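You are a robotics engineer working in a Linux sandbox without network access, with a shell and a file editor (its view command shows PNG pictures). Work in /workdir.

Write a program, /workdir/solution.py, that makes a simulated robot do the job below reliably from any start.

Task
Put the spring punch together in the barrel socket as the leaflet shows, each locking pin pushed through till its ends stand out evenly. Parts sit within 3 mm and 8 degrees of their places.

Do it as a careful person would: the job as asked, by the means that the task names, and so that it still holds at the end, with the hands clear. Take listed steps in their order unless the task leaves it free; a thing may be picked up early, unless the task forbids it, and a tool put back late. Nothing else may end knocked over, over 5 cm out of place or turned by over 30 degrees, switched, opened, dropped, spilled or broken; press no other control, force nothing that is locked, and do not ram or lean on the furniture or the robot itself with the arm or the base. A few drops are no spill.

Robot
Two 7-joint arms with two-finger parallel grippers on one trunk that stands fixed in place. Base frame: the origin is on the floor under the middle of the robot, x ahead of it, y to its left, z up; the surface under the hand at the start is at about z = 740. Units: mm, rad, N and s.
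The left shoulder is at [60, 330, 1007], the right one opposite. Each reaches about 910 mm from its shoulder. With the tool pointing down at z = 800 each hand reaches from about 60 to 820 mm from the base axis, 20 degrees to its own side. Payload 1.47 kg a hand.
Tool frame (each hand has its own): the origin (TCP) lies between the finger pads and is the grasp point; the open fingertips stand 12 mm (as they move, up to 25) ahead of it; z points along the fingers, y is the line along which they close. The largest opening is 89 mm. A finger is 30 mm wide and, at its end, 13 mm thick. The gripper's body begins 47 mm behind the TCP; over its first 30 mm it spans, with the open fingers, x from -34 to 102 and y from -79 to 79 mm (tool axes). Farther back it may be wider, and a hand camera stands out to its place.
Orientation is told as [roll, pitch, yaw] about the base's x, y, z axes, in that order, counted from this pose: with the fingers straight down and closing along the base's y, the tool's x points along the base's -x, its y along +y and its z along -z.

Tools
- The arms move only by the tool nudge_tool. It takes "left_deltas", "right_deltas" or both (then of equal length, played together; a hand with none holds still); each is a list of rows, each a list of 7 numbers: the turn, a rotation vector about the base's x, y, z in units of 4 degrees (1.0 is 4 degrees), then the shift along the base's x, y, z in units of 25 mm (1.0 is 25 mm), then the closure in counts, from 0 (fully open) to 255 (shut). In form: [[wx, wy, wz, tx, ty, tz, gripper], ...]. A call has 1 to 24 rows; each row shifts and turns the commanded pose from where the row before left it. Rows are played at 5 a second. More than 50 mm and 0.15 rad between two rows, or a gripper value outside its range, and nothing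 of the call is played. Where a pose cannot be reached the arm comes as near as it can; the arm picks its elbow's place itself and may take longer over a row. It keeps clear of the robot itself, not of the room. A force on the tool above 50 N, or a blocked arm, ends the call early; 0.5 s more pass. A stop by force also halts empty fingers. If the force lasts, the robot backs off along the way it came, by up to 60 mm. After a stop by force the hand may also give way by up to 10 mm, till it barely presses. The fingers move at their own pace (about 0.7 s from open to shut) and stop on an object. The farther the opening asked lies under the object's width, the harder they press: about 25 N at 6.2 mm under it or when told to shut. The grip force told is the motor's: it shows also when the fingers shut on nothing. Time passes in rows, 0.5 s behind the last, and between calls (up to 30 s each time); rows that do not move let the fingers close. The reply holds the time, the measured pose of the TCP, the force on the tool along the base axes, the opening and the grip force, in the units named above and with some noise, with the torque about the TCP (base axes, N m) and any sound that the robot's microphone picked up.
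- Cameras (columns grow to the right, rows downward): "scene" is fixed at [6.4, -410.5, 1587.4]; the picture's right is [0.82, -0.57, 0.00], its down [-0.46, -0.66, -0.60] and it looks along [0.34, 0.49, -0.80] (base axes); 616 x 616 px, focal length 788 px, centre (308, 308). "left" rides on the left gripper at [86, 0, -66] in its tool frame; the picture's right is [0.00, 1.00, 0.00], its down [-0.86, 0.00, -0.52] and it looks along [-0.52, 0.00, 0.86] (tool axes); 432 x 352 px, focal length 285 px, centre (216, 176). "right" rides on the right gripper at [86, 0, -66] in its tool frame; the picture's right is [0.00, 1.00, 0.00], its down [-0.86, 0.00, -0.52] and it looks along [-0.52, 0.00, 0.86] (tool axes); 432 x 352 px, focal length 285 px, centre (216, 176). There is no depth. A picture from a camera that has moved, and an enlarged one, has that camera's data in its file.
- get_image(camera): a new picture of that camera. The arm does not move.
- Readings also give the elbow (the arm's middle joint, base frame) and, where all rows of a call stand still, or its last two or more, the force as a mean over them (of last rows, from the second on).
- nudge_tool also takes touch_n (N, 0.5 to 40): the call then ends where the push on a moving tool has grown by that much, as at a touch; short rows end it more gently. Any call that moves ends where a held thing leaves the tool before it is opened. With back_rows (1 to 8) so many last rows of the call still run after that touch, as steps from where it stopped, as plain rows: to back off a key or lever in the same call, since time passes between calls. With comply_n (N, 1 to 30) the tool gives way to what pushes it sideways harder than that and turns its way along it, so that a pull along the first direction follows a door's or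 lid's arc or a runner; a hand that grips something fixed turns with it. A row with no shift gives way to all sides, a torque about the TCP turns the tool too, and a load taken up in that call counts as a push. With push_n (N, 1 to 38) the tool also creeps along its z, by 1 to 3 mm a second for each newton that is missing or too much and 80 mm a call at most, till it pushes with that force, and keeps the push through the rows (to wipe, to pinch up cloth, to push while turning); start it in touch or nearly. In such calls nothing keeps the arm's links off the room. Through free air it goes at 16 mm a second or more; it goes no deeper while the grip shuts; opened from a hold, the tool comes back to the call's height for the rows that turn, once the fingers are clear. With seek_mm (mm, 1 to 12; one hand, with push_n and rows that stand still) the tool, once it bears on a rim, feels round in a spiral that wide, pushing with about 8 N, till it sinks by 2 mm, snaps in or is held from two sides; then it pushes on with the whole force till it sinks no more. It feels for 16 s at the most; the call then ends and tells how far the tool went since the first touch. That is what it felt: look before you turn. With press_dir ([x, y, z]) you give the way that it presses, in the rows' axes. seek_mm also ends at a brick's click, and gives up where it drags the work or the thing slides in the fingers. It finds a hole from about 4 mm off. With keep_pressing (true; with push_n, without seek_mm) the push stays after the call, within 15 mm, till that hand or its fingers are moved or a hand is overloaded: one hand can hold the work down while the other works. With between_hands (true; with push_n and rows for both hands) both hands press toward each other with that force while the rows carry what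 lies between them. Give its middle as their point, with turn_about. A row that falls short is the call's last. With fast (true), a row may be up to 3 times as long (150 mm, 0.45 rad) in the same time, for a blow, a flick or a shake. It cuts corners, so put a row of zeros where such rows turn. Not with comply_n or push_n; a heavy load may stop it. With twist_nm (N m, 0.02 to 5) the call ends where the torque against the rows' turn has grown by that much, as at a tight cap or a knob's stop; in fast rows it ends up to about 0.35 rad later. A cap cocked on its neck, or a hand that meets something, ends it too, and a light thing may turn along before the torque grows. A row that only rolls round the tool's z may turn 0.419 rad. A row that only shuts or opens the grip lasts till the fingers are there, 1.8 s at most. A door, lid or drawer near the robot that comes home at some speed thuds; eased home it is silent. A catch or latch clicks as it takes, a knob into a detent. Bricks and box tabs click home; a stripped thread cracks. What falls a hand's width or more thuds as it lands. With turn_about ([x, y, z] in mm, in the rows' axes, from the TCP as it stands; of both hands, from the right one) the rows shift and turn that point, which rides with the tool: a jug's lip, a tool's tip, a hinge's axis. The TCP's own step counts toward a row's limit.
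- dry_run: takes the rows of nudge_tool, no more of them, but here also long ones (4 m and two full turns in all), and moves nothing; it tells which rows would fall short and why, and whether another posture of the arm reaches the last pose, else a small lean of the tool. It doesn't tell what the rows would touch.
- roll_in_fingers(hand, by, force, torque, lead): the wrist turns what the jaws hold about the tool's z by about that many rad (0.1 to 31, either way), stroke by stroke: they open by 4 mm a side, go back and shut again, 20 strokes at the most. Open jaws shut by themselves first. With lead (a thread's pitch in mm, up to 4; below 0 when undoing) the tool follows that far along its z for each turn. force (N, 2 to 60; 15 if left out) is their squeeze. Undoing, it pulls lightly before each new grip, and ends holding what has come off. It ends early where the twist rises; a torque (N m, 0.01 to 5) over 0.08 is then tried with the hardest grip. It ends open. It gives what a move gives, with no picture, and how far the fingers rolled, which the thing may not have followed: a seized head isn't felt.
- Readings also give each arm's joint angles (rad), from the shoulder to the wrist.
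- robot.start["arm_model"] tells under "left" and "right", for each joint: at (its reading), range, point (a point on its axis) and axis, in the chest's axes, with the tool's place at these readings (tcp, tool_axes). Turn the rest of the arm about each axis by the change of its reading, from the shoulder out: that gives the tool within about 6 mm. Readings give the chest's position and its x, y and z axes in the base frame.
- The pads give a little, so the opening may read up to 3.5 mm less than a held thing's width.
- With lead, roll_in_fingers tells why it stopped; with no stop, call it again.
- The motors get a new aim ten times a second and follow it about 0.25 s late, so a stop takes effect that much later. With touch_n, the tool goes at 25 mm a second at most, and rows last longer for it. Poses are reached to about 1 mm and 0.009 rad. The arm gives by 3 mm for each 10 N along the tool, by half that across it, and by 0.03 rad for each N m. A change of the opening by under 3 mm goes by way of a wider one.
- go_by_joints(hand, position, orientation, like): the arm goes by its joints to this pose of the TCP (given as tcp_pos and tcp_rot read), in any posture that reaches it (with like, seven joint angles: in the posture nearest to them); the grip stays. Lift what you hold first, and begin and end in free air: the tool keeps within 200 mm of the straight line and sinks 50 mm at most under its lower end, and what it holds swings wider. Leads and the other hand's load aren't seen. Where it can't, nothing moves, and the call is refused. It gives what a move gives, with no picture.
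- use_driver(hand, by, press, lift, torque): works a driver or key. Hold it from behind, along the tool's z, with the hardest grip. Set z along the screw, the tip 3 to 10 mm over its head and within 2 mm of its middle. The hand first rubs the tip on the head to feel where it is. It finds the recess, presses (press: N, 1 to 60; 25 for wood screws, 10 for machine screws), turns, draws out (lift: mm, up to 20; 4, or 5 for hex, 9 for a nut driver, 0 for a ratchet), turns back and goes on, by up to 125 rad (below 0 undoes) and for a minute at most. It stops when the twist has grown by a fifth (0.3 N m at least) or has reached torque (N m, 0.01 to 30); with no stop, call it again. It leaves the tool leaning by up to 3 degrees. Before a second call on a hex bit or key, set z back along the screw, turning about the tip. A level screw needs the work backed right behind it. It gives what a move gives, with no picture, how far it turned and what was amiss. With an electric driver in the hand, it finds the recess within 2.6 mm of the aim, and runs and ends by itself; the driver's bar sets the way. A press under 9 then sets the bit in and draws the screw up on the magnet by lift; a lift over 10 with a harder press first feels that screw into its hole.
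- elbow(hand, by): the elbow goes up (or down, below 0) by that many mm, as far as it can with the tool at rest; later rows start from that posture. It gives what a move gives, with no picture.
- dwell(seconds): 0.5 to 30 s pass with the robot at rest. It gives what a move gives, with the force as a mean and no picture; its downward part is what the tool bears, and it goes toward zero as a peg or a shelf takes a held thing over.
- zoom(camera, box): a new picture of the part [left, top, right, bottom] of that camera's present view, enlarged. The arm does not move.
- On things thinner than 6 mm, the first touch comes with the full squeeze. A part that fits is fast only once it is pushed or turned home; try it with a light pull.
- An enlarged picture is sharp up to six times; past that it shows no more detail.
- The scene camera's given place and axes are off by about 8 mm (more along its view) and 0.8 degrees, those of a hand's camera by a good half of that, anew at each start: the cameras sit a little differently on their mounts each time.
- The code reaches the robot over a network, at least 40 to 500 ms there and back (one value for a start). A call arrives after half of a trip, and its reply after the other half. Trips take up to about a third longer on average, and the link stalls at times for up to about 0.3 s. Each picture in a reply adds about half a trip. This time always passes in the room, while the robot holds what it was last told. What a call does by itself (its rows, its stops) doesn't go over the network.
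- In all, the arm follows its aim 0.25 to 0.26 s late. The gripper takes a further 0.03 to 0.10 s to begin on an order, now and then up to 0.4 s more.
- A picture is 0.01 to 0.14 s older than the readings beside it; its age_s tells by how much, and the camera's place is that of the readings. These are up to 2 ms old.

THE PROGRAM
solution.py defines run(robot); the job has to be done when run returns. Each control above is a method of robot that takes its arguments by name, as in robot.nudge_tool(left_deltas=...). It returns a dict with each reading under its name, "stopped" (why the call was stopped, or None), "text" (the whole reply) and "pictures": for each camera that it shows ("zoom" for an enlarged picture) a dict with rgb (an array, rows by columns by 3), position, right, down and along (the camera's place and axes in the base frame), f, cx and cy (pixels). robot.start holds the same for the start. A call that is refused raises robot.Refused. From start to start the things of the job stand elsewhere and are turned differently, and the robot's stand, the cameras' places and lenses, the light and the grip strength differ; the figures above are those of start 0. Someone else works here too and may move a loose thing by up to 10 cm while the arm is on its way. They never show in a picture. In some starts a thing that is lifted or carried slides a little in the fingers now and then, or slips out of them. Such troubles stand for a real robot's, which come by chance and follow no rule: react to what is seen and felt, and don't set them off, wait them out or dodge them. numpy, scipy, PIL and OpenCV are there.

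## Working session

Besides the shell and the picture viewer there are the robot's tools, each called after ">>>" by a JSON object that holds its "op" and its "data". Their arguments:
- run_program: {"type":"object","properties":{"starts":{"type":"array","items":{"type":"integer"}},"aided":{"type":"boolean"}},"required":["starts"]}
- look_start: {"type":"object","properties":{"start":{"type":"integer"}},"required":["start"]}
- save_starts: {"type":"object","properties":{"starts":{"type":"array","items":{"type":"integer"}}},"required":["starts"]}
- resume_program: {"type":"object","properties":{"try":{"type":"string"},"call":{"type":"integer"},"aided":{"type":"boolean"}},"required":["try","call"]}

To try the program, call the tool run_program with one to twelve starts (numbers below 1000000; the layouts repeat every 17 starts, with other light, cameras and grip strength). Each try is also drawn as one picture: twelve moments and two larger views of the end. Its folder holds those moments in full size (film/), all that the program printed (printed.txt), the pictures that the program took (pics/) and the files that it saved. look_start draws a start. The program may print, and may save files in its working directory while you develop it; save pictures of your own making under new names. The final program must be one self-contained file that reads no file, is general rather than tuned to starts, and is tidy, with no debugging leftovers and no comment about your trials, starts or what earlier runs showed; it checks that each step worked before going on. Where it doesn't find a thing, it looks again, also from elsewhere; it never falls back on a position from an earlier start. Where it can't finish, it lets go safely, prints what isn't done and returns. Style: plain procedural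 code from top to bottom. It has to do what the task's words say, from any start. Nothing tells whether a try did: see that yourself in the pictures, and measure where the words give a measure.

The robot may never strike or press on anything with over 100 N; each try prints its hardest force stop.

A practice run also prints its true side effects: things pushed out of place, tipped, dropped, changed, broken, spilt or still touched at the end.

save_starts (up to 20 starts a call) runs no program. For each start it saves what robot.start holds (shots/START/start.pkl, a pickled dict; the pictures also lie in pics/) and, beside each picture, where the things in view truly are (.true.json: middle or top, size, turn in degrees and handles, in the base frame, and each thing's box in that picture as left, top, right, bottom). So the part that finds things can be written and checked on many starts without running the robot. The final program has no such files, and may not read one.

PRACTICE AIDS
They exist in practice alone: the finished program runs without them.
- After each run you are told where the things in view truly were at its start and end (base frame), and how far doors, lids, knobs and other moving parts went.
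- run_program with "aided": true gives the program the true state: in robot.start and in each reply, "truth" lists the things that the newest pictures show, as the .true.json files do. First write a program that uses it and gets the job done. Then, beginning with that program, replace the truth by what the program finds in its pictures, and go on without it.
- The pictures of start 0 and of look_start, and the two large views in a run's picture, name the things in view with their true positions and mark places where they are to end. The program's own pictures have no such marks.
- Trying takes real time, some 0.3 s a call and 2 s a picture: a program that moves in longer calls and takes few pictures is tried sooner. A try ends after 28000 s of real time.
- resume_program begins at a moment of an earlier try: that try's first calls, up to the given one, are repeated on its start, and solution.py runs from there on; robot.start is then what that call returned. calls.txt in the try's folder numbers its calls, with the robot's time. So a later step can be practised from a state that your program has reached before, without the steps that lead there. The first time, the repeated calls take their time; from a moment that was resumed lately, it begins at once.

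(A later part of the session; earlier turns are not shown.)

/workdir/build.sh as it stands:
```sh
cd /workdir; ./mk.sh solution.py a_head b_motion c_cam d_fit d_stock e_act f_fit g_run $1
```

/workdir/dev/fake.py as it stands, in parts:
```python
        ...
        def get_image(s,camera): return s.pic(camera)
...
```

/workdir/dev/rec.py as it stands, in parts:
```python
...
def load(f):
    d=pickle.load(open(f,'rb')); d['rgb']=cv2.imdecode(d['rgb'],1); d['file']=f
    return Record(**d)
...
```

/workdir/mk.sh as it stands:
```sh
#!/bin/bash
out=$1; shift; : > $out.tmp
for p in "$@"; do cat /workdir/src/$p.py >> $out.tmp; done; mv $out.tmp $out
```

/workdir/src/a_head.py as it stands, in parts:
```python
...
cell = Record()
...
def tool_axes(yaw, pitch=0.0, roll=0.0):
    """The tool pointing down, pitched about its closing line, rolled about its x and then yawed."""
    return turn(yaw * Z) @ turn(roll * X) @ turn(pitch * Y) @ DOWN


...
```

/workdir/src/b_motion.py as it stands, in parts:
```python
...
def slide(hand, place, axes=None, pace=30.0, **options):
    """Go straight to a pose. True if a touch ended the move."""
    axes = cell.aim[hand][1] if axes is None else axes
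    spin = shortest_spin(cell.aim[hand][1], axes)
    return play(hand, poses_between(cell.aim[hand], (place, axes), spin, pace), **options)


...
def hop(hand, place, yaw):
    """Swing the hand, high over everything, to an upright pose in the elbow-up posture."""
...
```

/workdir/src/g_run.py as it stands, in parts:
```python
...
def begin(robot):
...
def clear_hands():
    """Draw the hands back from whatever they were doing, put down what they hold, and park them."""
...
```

View /workdir/pics/a.png

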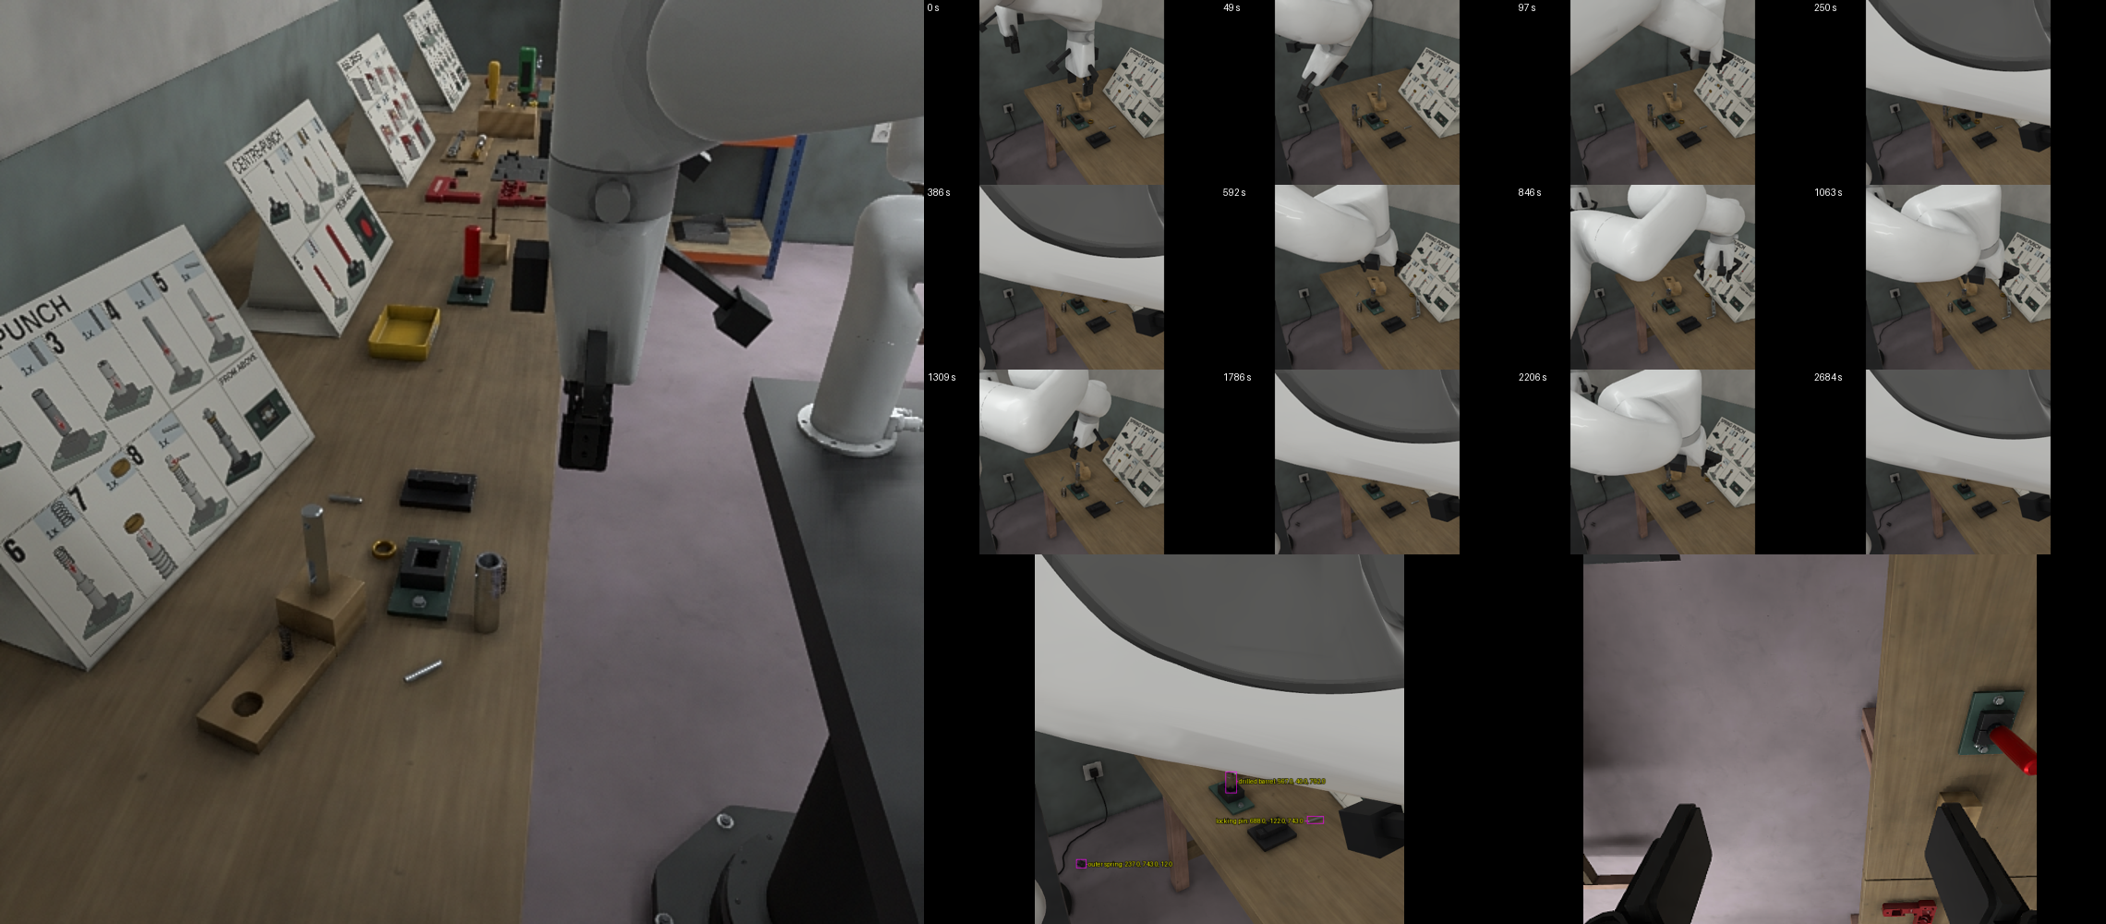

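```bash
cd /workdir; cat src/x_exp.py; cat runs/024_start170/printed.txt | cut -c1-300 | head -30; ls runs/024_start170 runs/024_start170/pics | head -40
```

```text
def run(robot):
    np.set_printoptions(precision=2, suppress=True, linewidth=200)
    begin(robot)
    print(robot.start["pictures"]["scene"]["position"])
    clear_hands()
    note_socket(np.array([317.06, -9.96, 740.]), np.pi / 2)
    cell.mount = {hand: np.zeros(6) for hand in HANDS}
    cell.overviews = cell.attempt = 5
    inner = play
    def spy(hand, poses, **options):
        try:
            return inner(hand, poses, **options)
        finally:
            r = cell.reading
            print(hand, pose_now(hand)[0], joints_now(hand), r[hand + "_elbow"], r[hand + "_force"], posture_for(hand, *pose_now(hand)), r["stopped"])
    globals()["play"] = spy
    try:
        overview(cell.socket)
    except Setback as e:
        print(e, cell.reading["text"])
        robot.get_image(camera="scene")
        robot.get_image(camera="right")
[  18.3  602.5 1369.9]
left [ 466.35  340.12 1059.7 ] [-0.32 -0.17 -0.    2.01  0.52  1.49 -1.99] [62.4, 332.0, 1306.3] [-0.5, -0.2, 0.3] [-0.25 -0.17 -0.07  2.01  0.51  1.49 -1.99] None
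left [ 465.76  198.77 1057.82] [-0.17 -0.25  0.18  2.12  0.61  1.32 -1.74] [39.1, 319.2, 1304.4] [-1.5, -0.9, 0.1] [ 0.11 -0.24 -0.07  2.12  0.56  1.28 -1.7 ] None
left [ 436.26   49.22 1060.37] [-0.17 -0.54  0.69  2.35  0.66  0.76 -0.59] [-49.0, 277.6, 1279.4] [-0.2, 0.2, 0.5] [ 0.64 -0.41 -0.01  2.39  0.09  0.62 -0.18] None
left [ 261.9    49.34 1058.34] [ 0.14 -1.16  0.62  2.64  0.75  1.05 -0.37] [-191.8, 335.3, 1166.4] [0.0, -0.4, -0.7] [ 1.01 -0.9   0.01  2.69 -0.19  0.83  0.37] stopped in row 5 (left hand): the arm was blocked; the commanded pose is now the measured one
stopped in row 5 (left hand): the arm was blocked; the commanded pose is now the measured one time_s: 21.6
left_tcp_pos: [262.2, 48.5, 1058.7]
left_tcp_rot: [-0.004, 0.551, 2.4]
left_force: [0.0, -0.4, -0.7]
left_wrist_torque: [0.03, 0.01, -0.01]
left_grip_width: 89.0
left_grip_force: 0.0
left_joint angles: [0.136, -1.155, 0.621, 2.639, 0.749, 1.054, -0.37]
left_elbow: [-191.8, 335.3, 1166.4]
right_tcp_pos: [340.7, -560.1, 1086.3]
right_tcp_rot: [0.0, -0.002, -1.602]
right_force: [0.5, -0.9, 0.7]
right_wrist_torque: [-0.01, 0.0, -0.01]
right_grip_width: 88.7
right_grip_force: 0.1
right_joint angles: [-0.693, -0.391, 0.005, 2.089, 0.002, 1.443, -2.229]
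right_elbow: [10.5, -289.7, 1299.3]
left joints allow a turn about the tool's z of: [4.189, -3.665]
the left upper arm leant on something, up to 31 N
chest position: [0.8, -1.3, 1006.9]
chest axes: [[1.0, 0.0, -0.0001], [0.0, 1.0, 0.0003], [0.0001, -0.0003, 1.0]]
stops so far: 1
stopped in row 5 (left hand): the arm was blocked; the commanded pose is now the measured one
runs/024_start170:
calls.txt
film
film.png
pics
printed.txt
solution.py

runs/024_start170/pics:
000_left.json
000_left.png
000_right.json
000_right.png
000_scene.json
000_scene.png
011_left.json
011_left.png
015_left.json
015_left.png
018_left.json
018_left.png
021_scene.json
021_scene.png
022_right.json
022_right.png
```

```bash
cd /workdir; ./py - <<'E'
from PIL import Image
import json,glob,numpy as np
# scene pictures that look toward the robot's left/back
for f in sorted(glob.glob('/workdir/shots/*/pics/000_scene.json'),key=lambda f:int(f.split('/')[3])):
    d=json.load(open(f)); print(f.split('/')[3],d['position'],d['along'],d['f'])
a=[Image.open(f).convert('RGB') for f in ('/workdir/runs/024_start170/pics/021_scene.png','/workdir/runs/024_start170/pics/022_right.png','/workdir/runs/024_start170/film.png')]
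a=[i.resize((int(i.width*700/i.height),700)) for i in a]
W=Image.new('RGB',(sum(i.width for i in a),700)); x=0
for i in a: W.paste(i,(x,0)); x+=i.width
W.save('/workdir/pics/a.png')
E
```

```text
0 [6.4, -410.5, 1587.4] [0.3426, 0.491, -0.801] 787.5
1 [-5.7, 194.5, 1678.0] [0.358, -0.2216, -0.907] 846.2
2 [-164.7, 277.8, 1473.4] [0.5666, -0.4666, -0.6791] 764.4
3 [-106.2, 291.9, 1516.7] [0.496, -0.4818, -0.7224] 776.3
4 [-152.6, 374.1, 1559.3] [0.5139, -0.45, -0.7303] 581.0
5 [50.0, 56.4, 1698.6] [0.245, -0.0797, -0.9662] 705.4
6 [150.4, -696.8, 1338.2] [0.1869, 0.8334, -0.5201] 712.3
7 [12.1, 141.4, 1711.0] [0.2581, -0.1074, -0.9601] 760.6
8 [-7.0, 297.2, 1614.4] [0.3177, -0.4693, -0.8239] 719.9
9 [-33.3, -180.0, 1687.4] [0.337, 0.1212, -0.9337] 695.3
10 [125.2, -805.4, 1322.3] [0.2772, 0.8129, -0.5122] 836.6
11 [238.3, -766.8, 1330.6] [0.1464, 0.8128, -0.5639] 707.6
12 [48.6, 69.5, 1709.4] [0.2339, -0.0451, -0.9712] 737.1
13 [-145.4, 290.5, 1518.6] [0.5378, -0.4514, -0.7121] 593.5
14 [457.2, 685.5, 1339.7] [0.1027, -0.8172, -0.5671] 563.4
15 [-206.9, 320.7, 1463.9] [0.6158, -0.4884, -0.6183] 846.2
16 [291.4, 749.7, 1339.1] [0.1048, -0.8098, -0.5773] 695.5
17 [297.2, 671.1, 1344.5] [0.0247, -0.829, -0.5588] 617.1
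18 [-1.6, 685.0, 1327.5] [0.4412, -0.7484, -0.4952] 846.2
19 [148.8, -67.8, 1703.2] [0.1548, -0.0058, -0.9879] 688.3
20 [-373.9, 328.1, 1782.5] [0.5755, -0.3435, -0.7422] 846.2
21 [-86.4, 384.3, 1587.7] [0.4459, -0.458, -0.769] 559.8
22 [-47.6, -129.2, 2063.0] [0.2912, 0.0296, -0.9562] 846.2
23 [-183.7, 363.5, 1472.8] [0.6304, -0.424, -0.6503] 807.5
24 [18.1, -10.1, 1723.7] [0.2546, 0.0368, -0.9663] 568.1
25 [2.4, 307.9, 1610.0] [0.3117, -0.4916, -0.8132] 712.9
26 [29.8, -4.9, 1709.4] [0.2636, -0.012, -0.9646] 711.9
27 [-18.5, -752.8, 1338.7] [0.5001, 0.7064, -0.5008] 846.2
28 [233.3, -676.4, 1459.9] [0.1843, 0.6412, -0.7449] 846.2
31 [225.3, 527.0, 1449.6] [0.4088, -0.6114, -0.6775] 683.1
34 [-132.4, -423.3, 1471.8] [0.5337, 0.5164, -0.6697] 780.3
36 [234.6, -747.9, 1316.4] [0.1001, 0.869, -0.4847] 647.5
40 [-118.4, 283.9, 1570.2] [0.5184, -0.3382, -0.7854] 846.2
53 [-41.9, 316.9, 1556.5] [0.3842, -0.5163, -0.7654] 780.7
57 [-529.0, 652.8, 2123.1] [0.5494, -0.3902, -0.7388] 846.2
70 [17.4, 264.1, 1559.4] [0.3479, -0.5114, -0.7858] 731.3
74 [-17.5, -632.5, 1355.1] [0.5046, 0.6729, -0.5408] 846.2
```

View /workdir/pics/a.png

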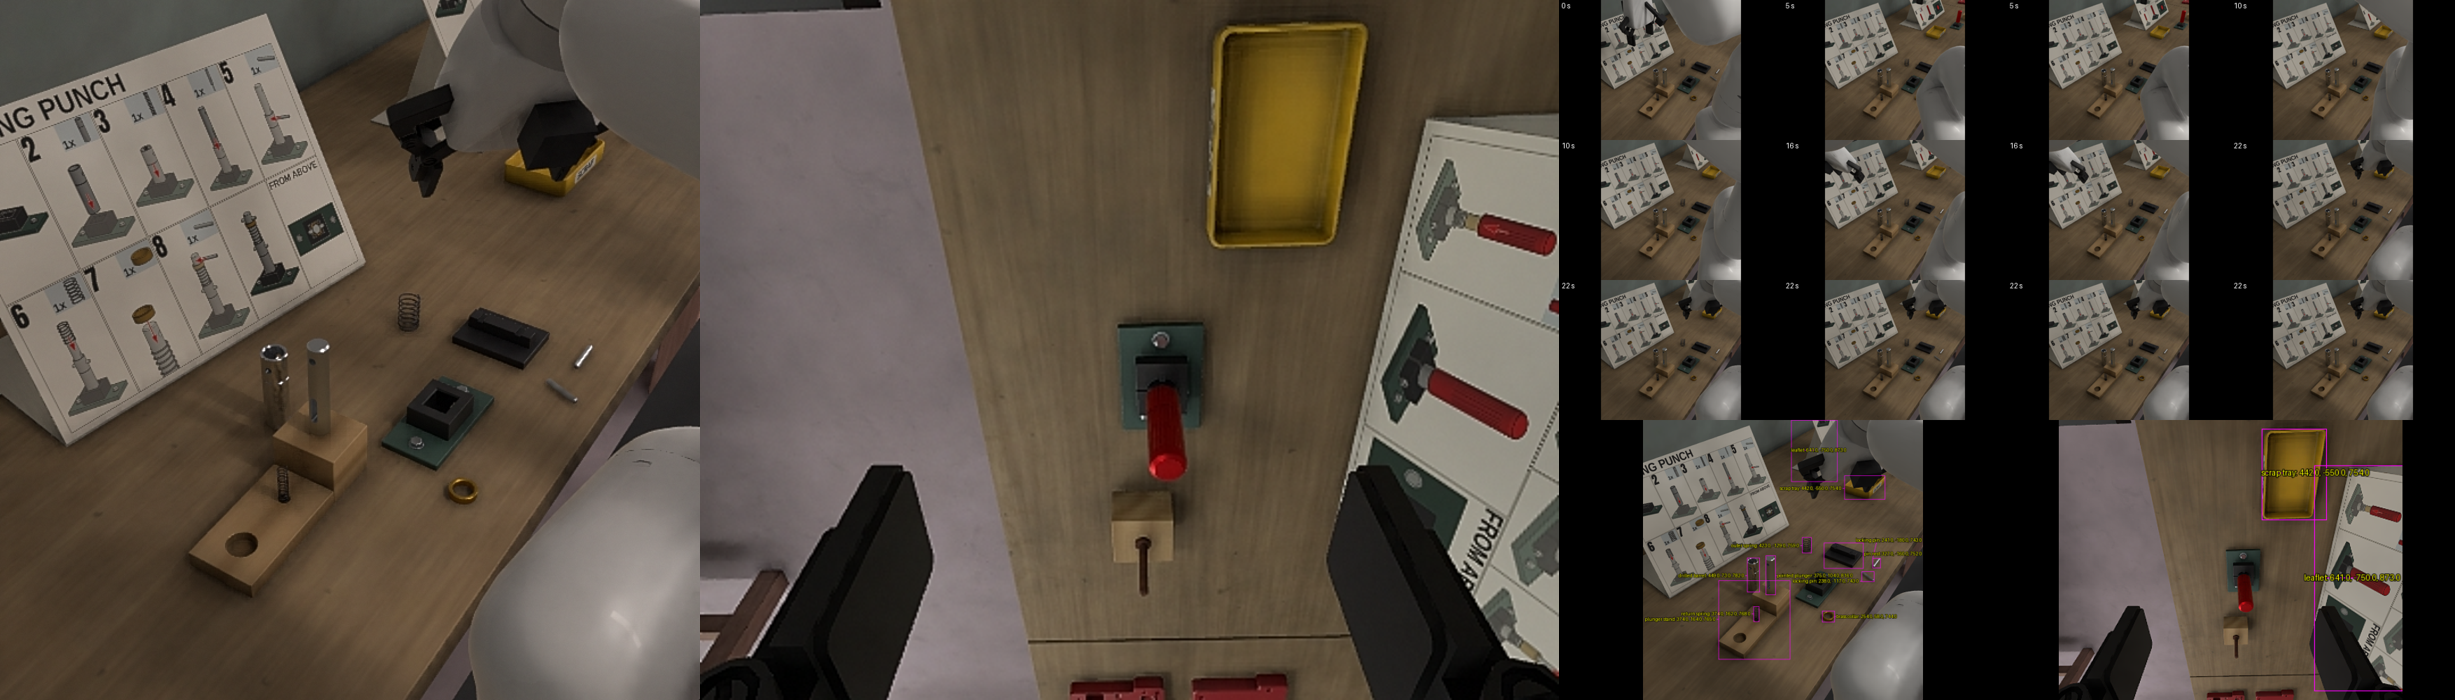

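```bash
cd /workdir; ./py - <<'E'
from PIL import Image
a=[Image.open('/workdir/shots/%d/pics/000_scene.png'%n).convert('RGB') for n in (57,6,10,11,36,28)]
W=Image.new('RGB',(616*3,616*2))
for k,i in enumerate(a): W.paste(i,(k%3*616,k//3*616))
W.save('/workdir/pics/a.png')
E
```

```text
(no output)
```

View /workdir/pics/a.png

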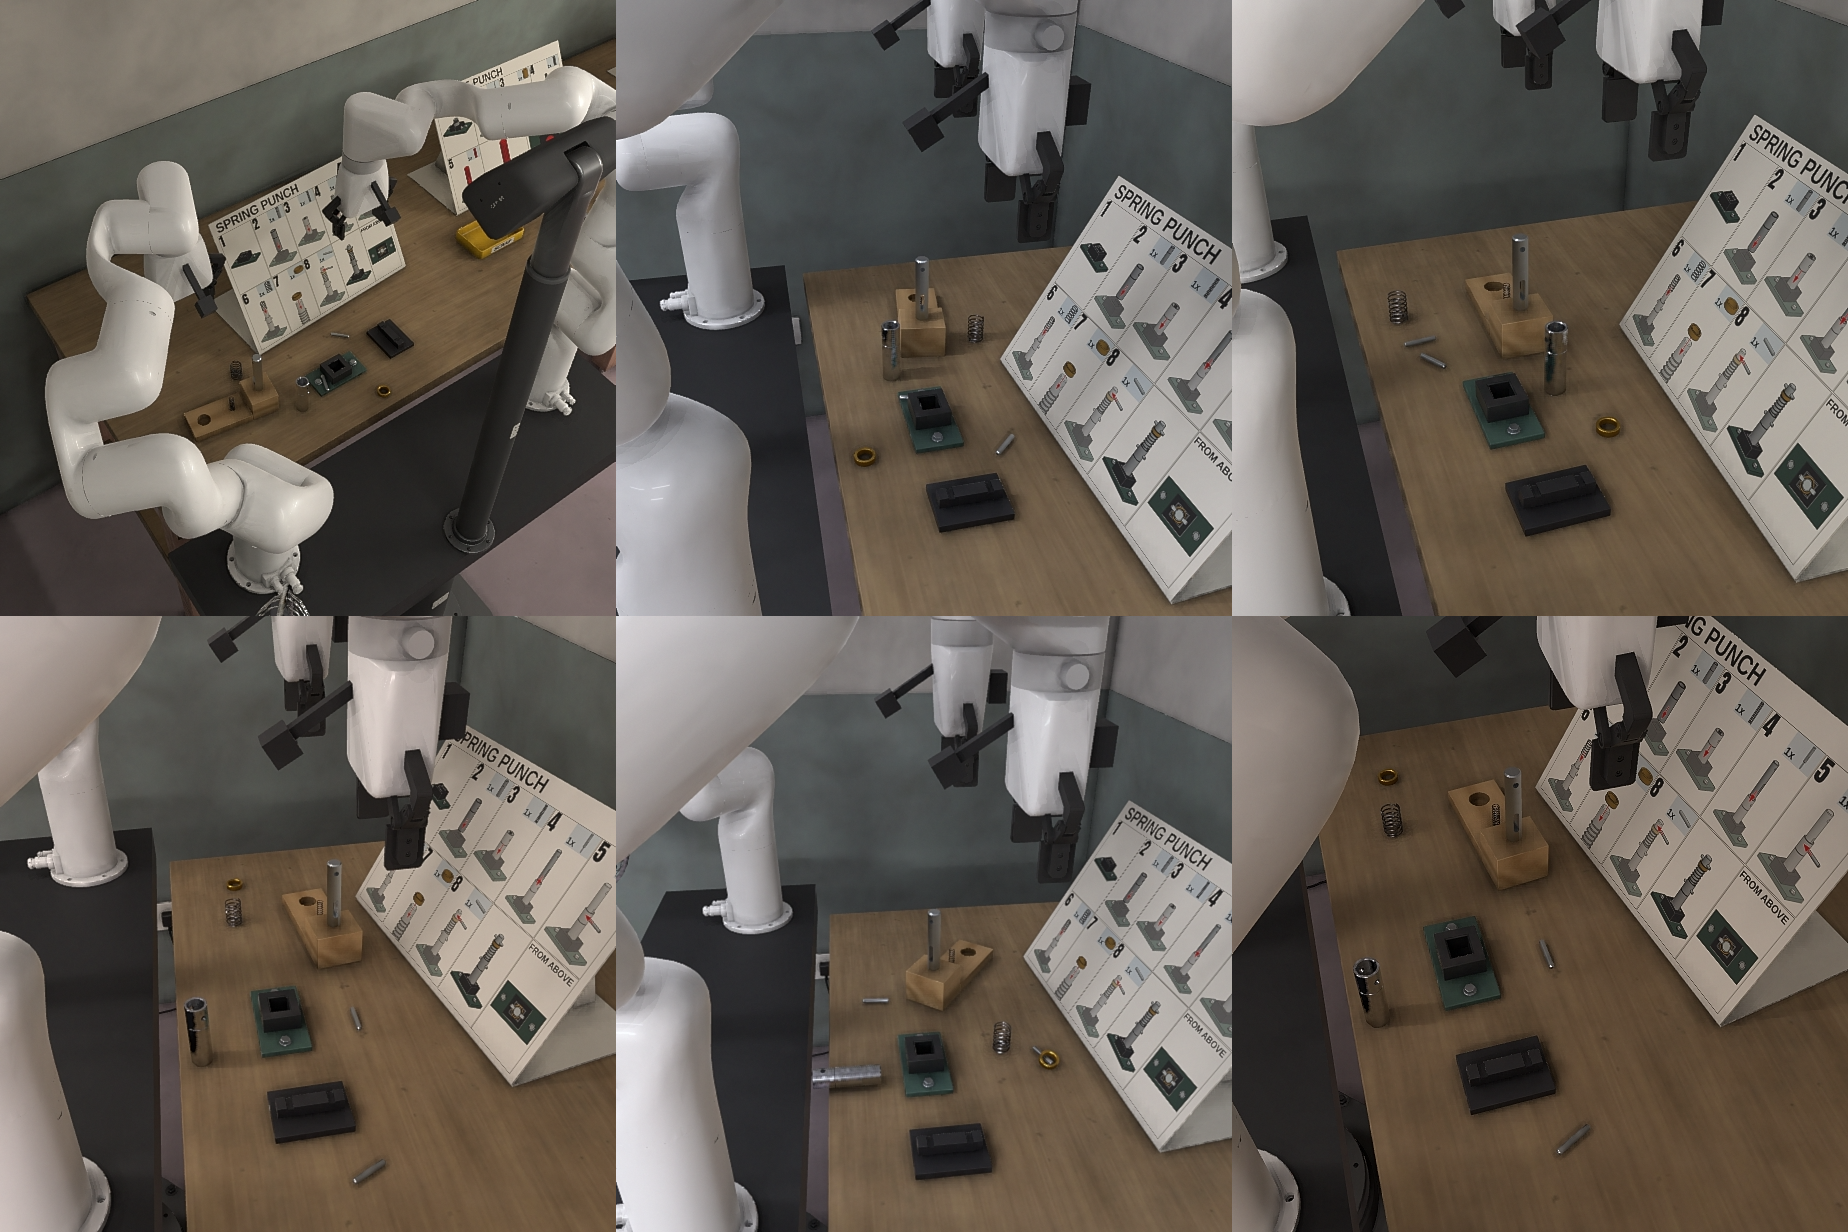

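```bash
cd /workdir; cat > src/x_exp.py <<'E'


def run(robot):
    np.set_printoptions(precision=2, suppress=True, linewidth=200)
    begin(robot)
    clear_hands()
    hop(hand="right", place=np.array([450., -200, 1150]), yaw=2.0)
    for place, yaw in (([450., -120, 1150], 2.0), ([450., -120, 1150], 2.6), ([520., -60, 1200], 1.6)):
        slide("right", np.array(place), tool_axes(yaw, -1.0))
        robot.get_image(camera="right")
    print(cell.reading["text"])
E
./build.sh x_exp
```

```text
(no output)
```

>>> {"op": "run_program", "data": {"starts": [201,187], "aided": true}}

```text
start 201: the program ran to its end; ended at 23 s after 12 calls; force stops 0; side effects: none; picture: runs/026_start201/film.png
truly, at the start (base frame, mm): drilled barrel middle [498.0, 96.0, 782.0], turned 28.0 degrees; return spring middle [672.0, 177.0, 768.0], turned -108.0 degrees; pointed plunger middle [654.0, 122.0, 816.0], turned -108.0 degrees; locking pin middle [549.0, 165.0, 743.0], turned -139.0 degrees; outer spring middle [495.0, 44.0, 759.0], turned -85.0 degrees; brass collar middle [620.0, 4.0, 744.0], turned 35.0 degrees; locking pin middle [683.0, -79.0, 743.0], turned -5.0 degrees; pin rest middle [577.0, -110.0, 752.0], turned -90.0 degrees; plunger stand middle [673.0, 179.0, 765.0], turned -108.0 degrees
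truly, at the end (base frame, mm): drilled barrel middle [498.0, 96.0, 782.0], turned 28.0 degrees; return spring middle [672.0, 177.0, 768.0], turned -108.0 degrees; pointed plunger middle [654.0, 122.0, 816.0], turned -108.0 degrees; locking pin middle [549.0, 165.0, 743.0], turned -139.0 degrees; outer spring middle [495.0, 44.0, 759.0], turned -85.0 degrees; brass collar middle [620.0, 4.0, 744.0], turned 35.0 degrees; locking pin middle [683.0, -79.0, 743.0], turned -5.0 degrees; floor fan vanes middle [-23.0, 572.0, 990.0], turned to 0.0 degrees (shut 0.0, open 180.0)
truly, parts that move: floor fan vanes turns from 0 (shut) to 180 (open) degrees: 0 at the start, 0 to 0 on the way, 0 at the end
time_s: 23.1
left_tcp_pos: [339.4, 559.6, 1084.5]
left_tcp_rot: [0.004, 0.001, 1.599]
left_force: [0.7, -0.4, -0.1]
left_wrist_torque: [0.02, 0.02, -0.01]
left_grip_width: 88.8
left_grip_force: 0.0
left_joint angles: [-0.688, -0.389, 0.002, 2.086, -0.002, 1.447, -2.229]
left_elbow: [9.3, 290.4, 1298.8]
right_tcp_pos: [518.9, -58.6, 1199.7]
right_tcp_rot: [-0.003, -1.001, 1.599]
right_force: [0.7, 0.0, 0.7]
right_wrist_torque: [-0.01, 0.0, -0.01]
right_grip_width: 89.0
right_grip_force: 0.0
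right_joint angles: [0.316, -0.026, -0.152, 1.724, 1.007, 1.386, 1.536]
right_elbow: [103.3, -323.7, 1300.8]
right joints allow a turn about the tool's z of: [1.396, -4.538]
chest position: [-0.3, 0.5, 1007.0]
chest axes: [[1.0, 0.0, 0.0], [0.0, 1.0, 0.0], [0.0, 0.0, 1.0]]

start 187: the program ran to its end; ended at 27 s after 12 calls; force stops 0; side effects: none; picture: runs/026_start187/film.png
truly, at the start (base frame, mm): drilled barrel middle [449.0, 73.0, 782.0], turned -78.0 degrees; return spring middle [374.0, 162.0, 768.0], turned -88.0 degrees; pointed plunger middle [375.0, 104.0, 816.0], turned -88.0 degrees; locking pin middle [241.0, -180.0, 743.0], turned -90.0 degrees; outer spring middle [423.0, -129.0, 759.0], turned 65.0 degrees; brass collar middle [254.0, 58.0, 744.0], turned -128.0 degrees; locking pin middle [238.0, -117.0, 743.0], turned 158.0 degrees; plunger stand middle [374.0, 164.0, 765.0], turned -88.0 degrees; leaflet middle [653.0, -10.0, 873.0], turned -99.0 degrees; pin rest middle [327.0, -160.0, 752.0], turned -90.0 degrees; scrap tray middle [442.0, -550.0, 754.0], turned -90.0 degrees
truly, at the end (base frame, mm): drilled barrel middle [449.0, 73.0, 782.0], turned -78.0 degrees; return spring middle [374.0, 162.0, 768.0], turned -88.0 degrees; pointed plunger middle [375.0, 104.0, 816.0], turned -88.0 degrees; locking pin middle [241.0, -180.0, 743.0], turned -90.0 degrees; outer spring middle [423.0, -129.0, 759.0], turned 65.0 degrees; brass collar middle [254.0, 58.0, 744.0], turned -128.0 degrees; locking pin middle [238.0, -117.0, 743.0], turned 158.0 degrees; leaflet middle [653.0, -10.0, 873.0], turned -99.0 degrees
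time_s: 25.8
left_tcp_pos: [339.0, 560.6, 1084.5]
left_tcp_rot: [-0.001, 0.001, 1.599]
left_force: [0.6, -0.2, 0.2]
left_wrist_torque: [-0.02, -0.02, 0.02]
left_grip_width: 88.7
left_grip_force: 0.1
left_joint angles: [-0.696, -0.393, 0.005, 2.089, 0.003, 1.443, -2.234]
left_elbow: [11.7, 287.9, 1297.6]
right_tcp_pos: [519.2, -59.0, 1198.8]
right_tcp_rot: [0.011, -1.003, 1.592]
right_force: [0.3, -0.4, 0.2]
right_wrist_torque: [0.0, 0.0, 0.03]
right_grip_width: 88.7
right_grip_force: 0.0
right_joint angles: [0.311, -0.021, -0.154, 1.719, 1.011, 1.398, 1.536]
right_elbow: [108.0, -322.5, 1302.0]
right joints allow a turn about the tool's z of: [1.396, -4.538]
chest position: [-0.2, 0.2, 1007.6]
chest axes: [[1.0, 0.0, 0.0], [0.0, 1.0, 0.0], [0.0, 0.0, 1.0]]
```

```bash
cd /workdir; ls; wc -l src/*; cat build.sh; ls runs | tail -20
```

```text
__pycache__
both.sh
build.sh
dev
mk.sh
pics
py
runs
shots
solution.py
src
start0
     17 src/NOTES.md
    131 src/a_head.py
    401 src/b_motion.py
     78 src/c_cam.py
     52 src/c_cam_old.py
    267 src/d_fit.py
    311 src/d_stock.py
    315 src/e_act.py
    454 src/e_act_old.py
    255 src/f_fit.py
     86 src/g_run.py
      0 src/old
     14 src/t_kin.py
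     11 src/x_exp.py
    156 src/z_dev.py
    213 src/z_truth.py
    213 src/z_truth_old.py
   2974 total
cd /workdir; ./mk.sh solution.py a_head b_motion c_cam d_fit d_stock e_act f_fit g_run $1
023_start178
023_start179
023_start180
023_start182
023_start184
024_start170
025_start187
025_start188
025_start189
025_start190
025_start191
025_start192
025_start193
025_start195
025_start196
025_start199
025_start201
025_start202
026_start187
026_start201wc: src/old: Is a directory
```

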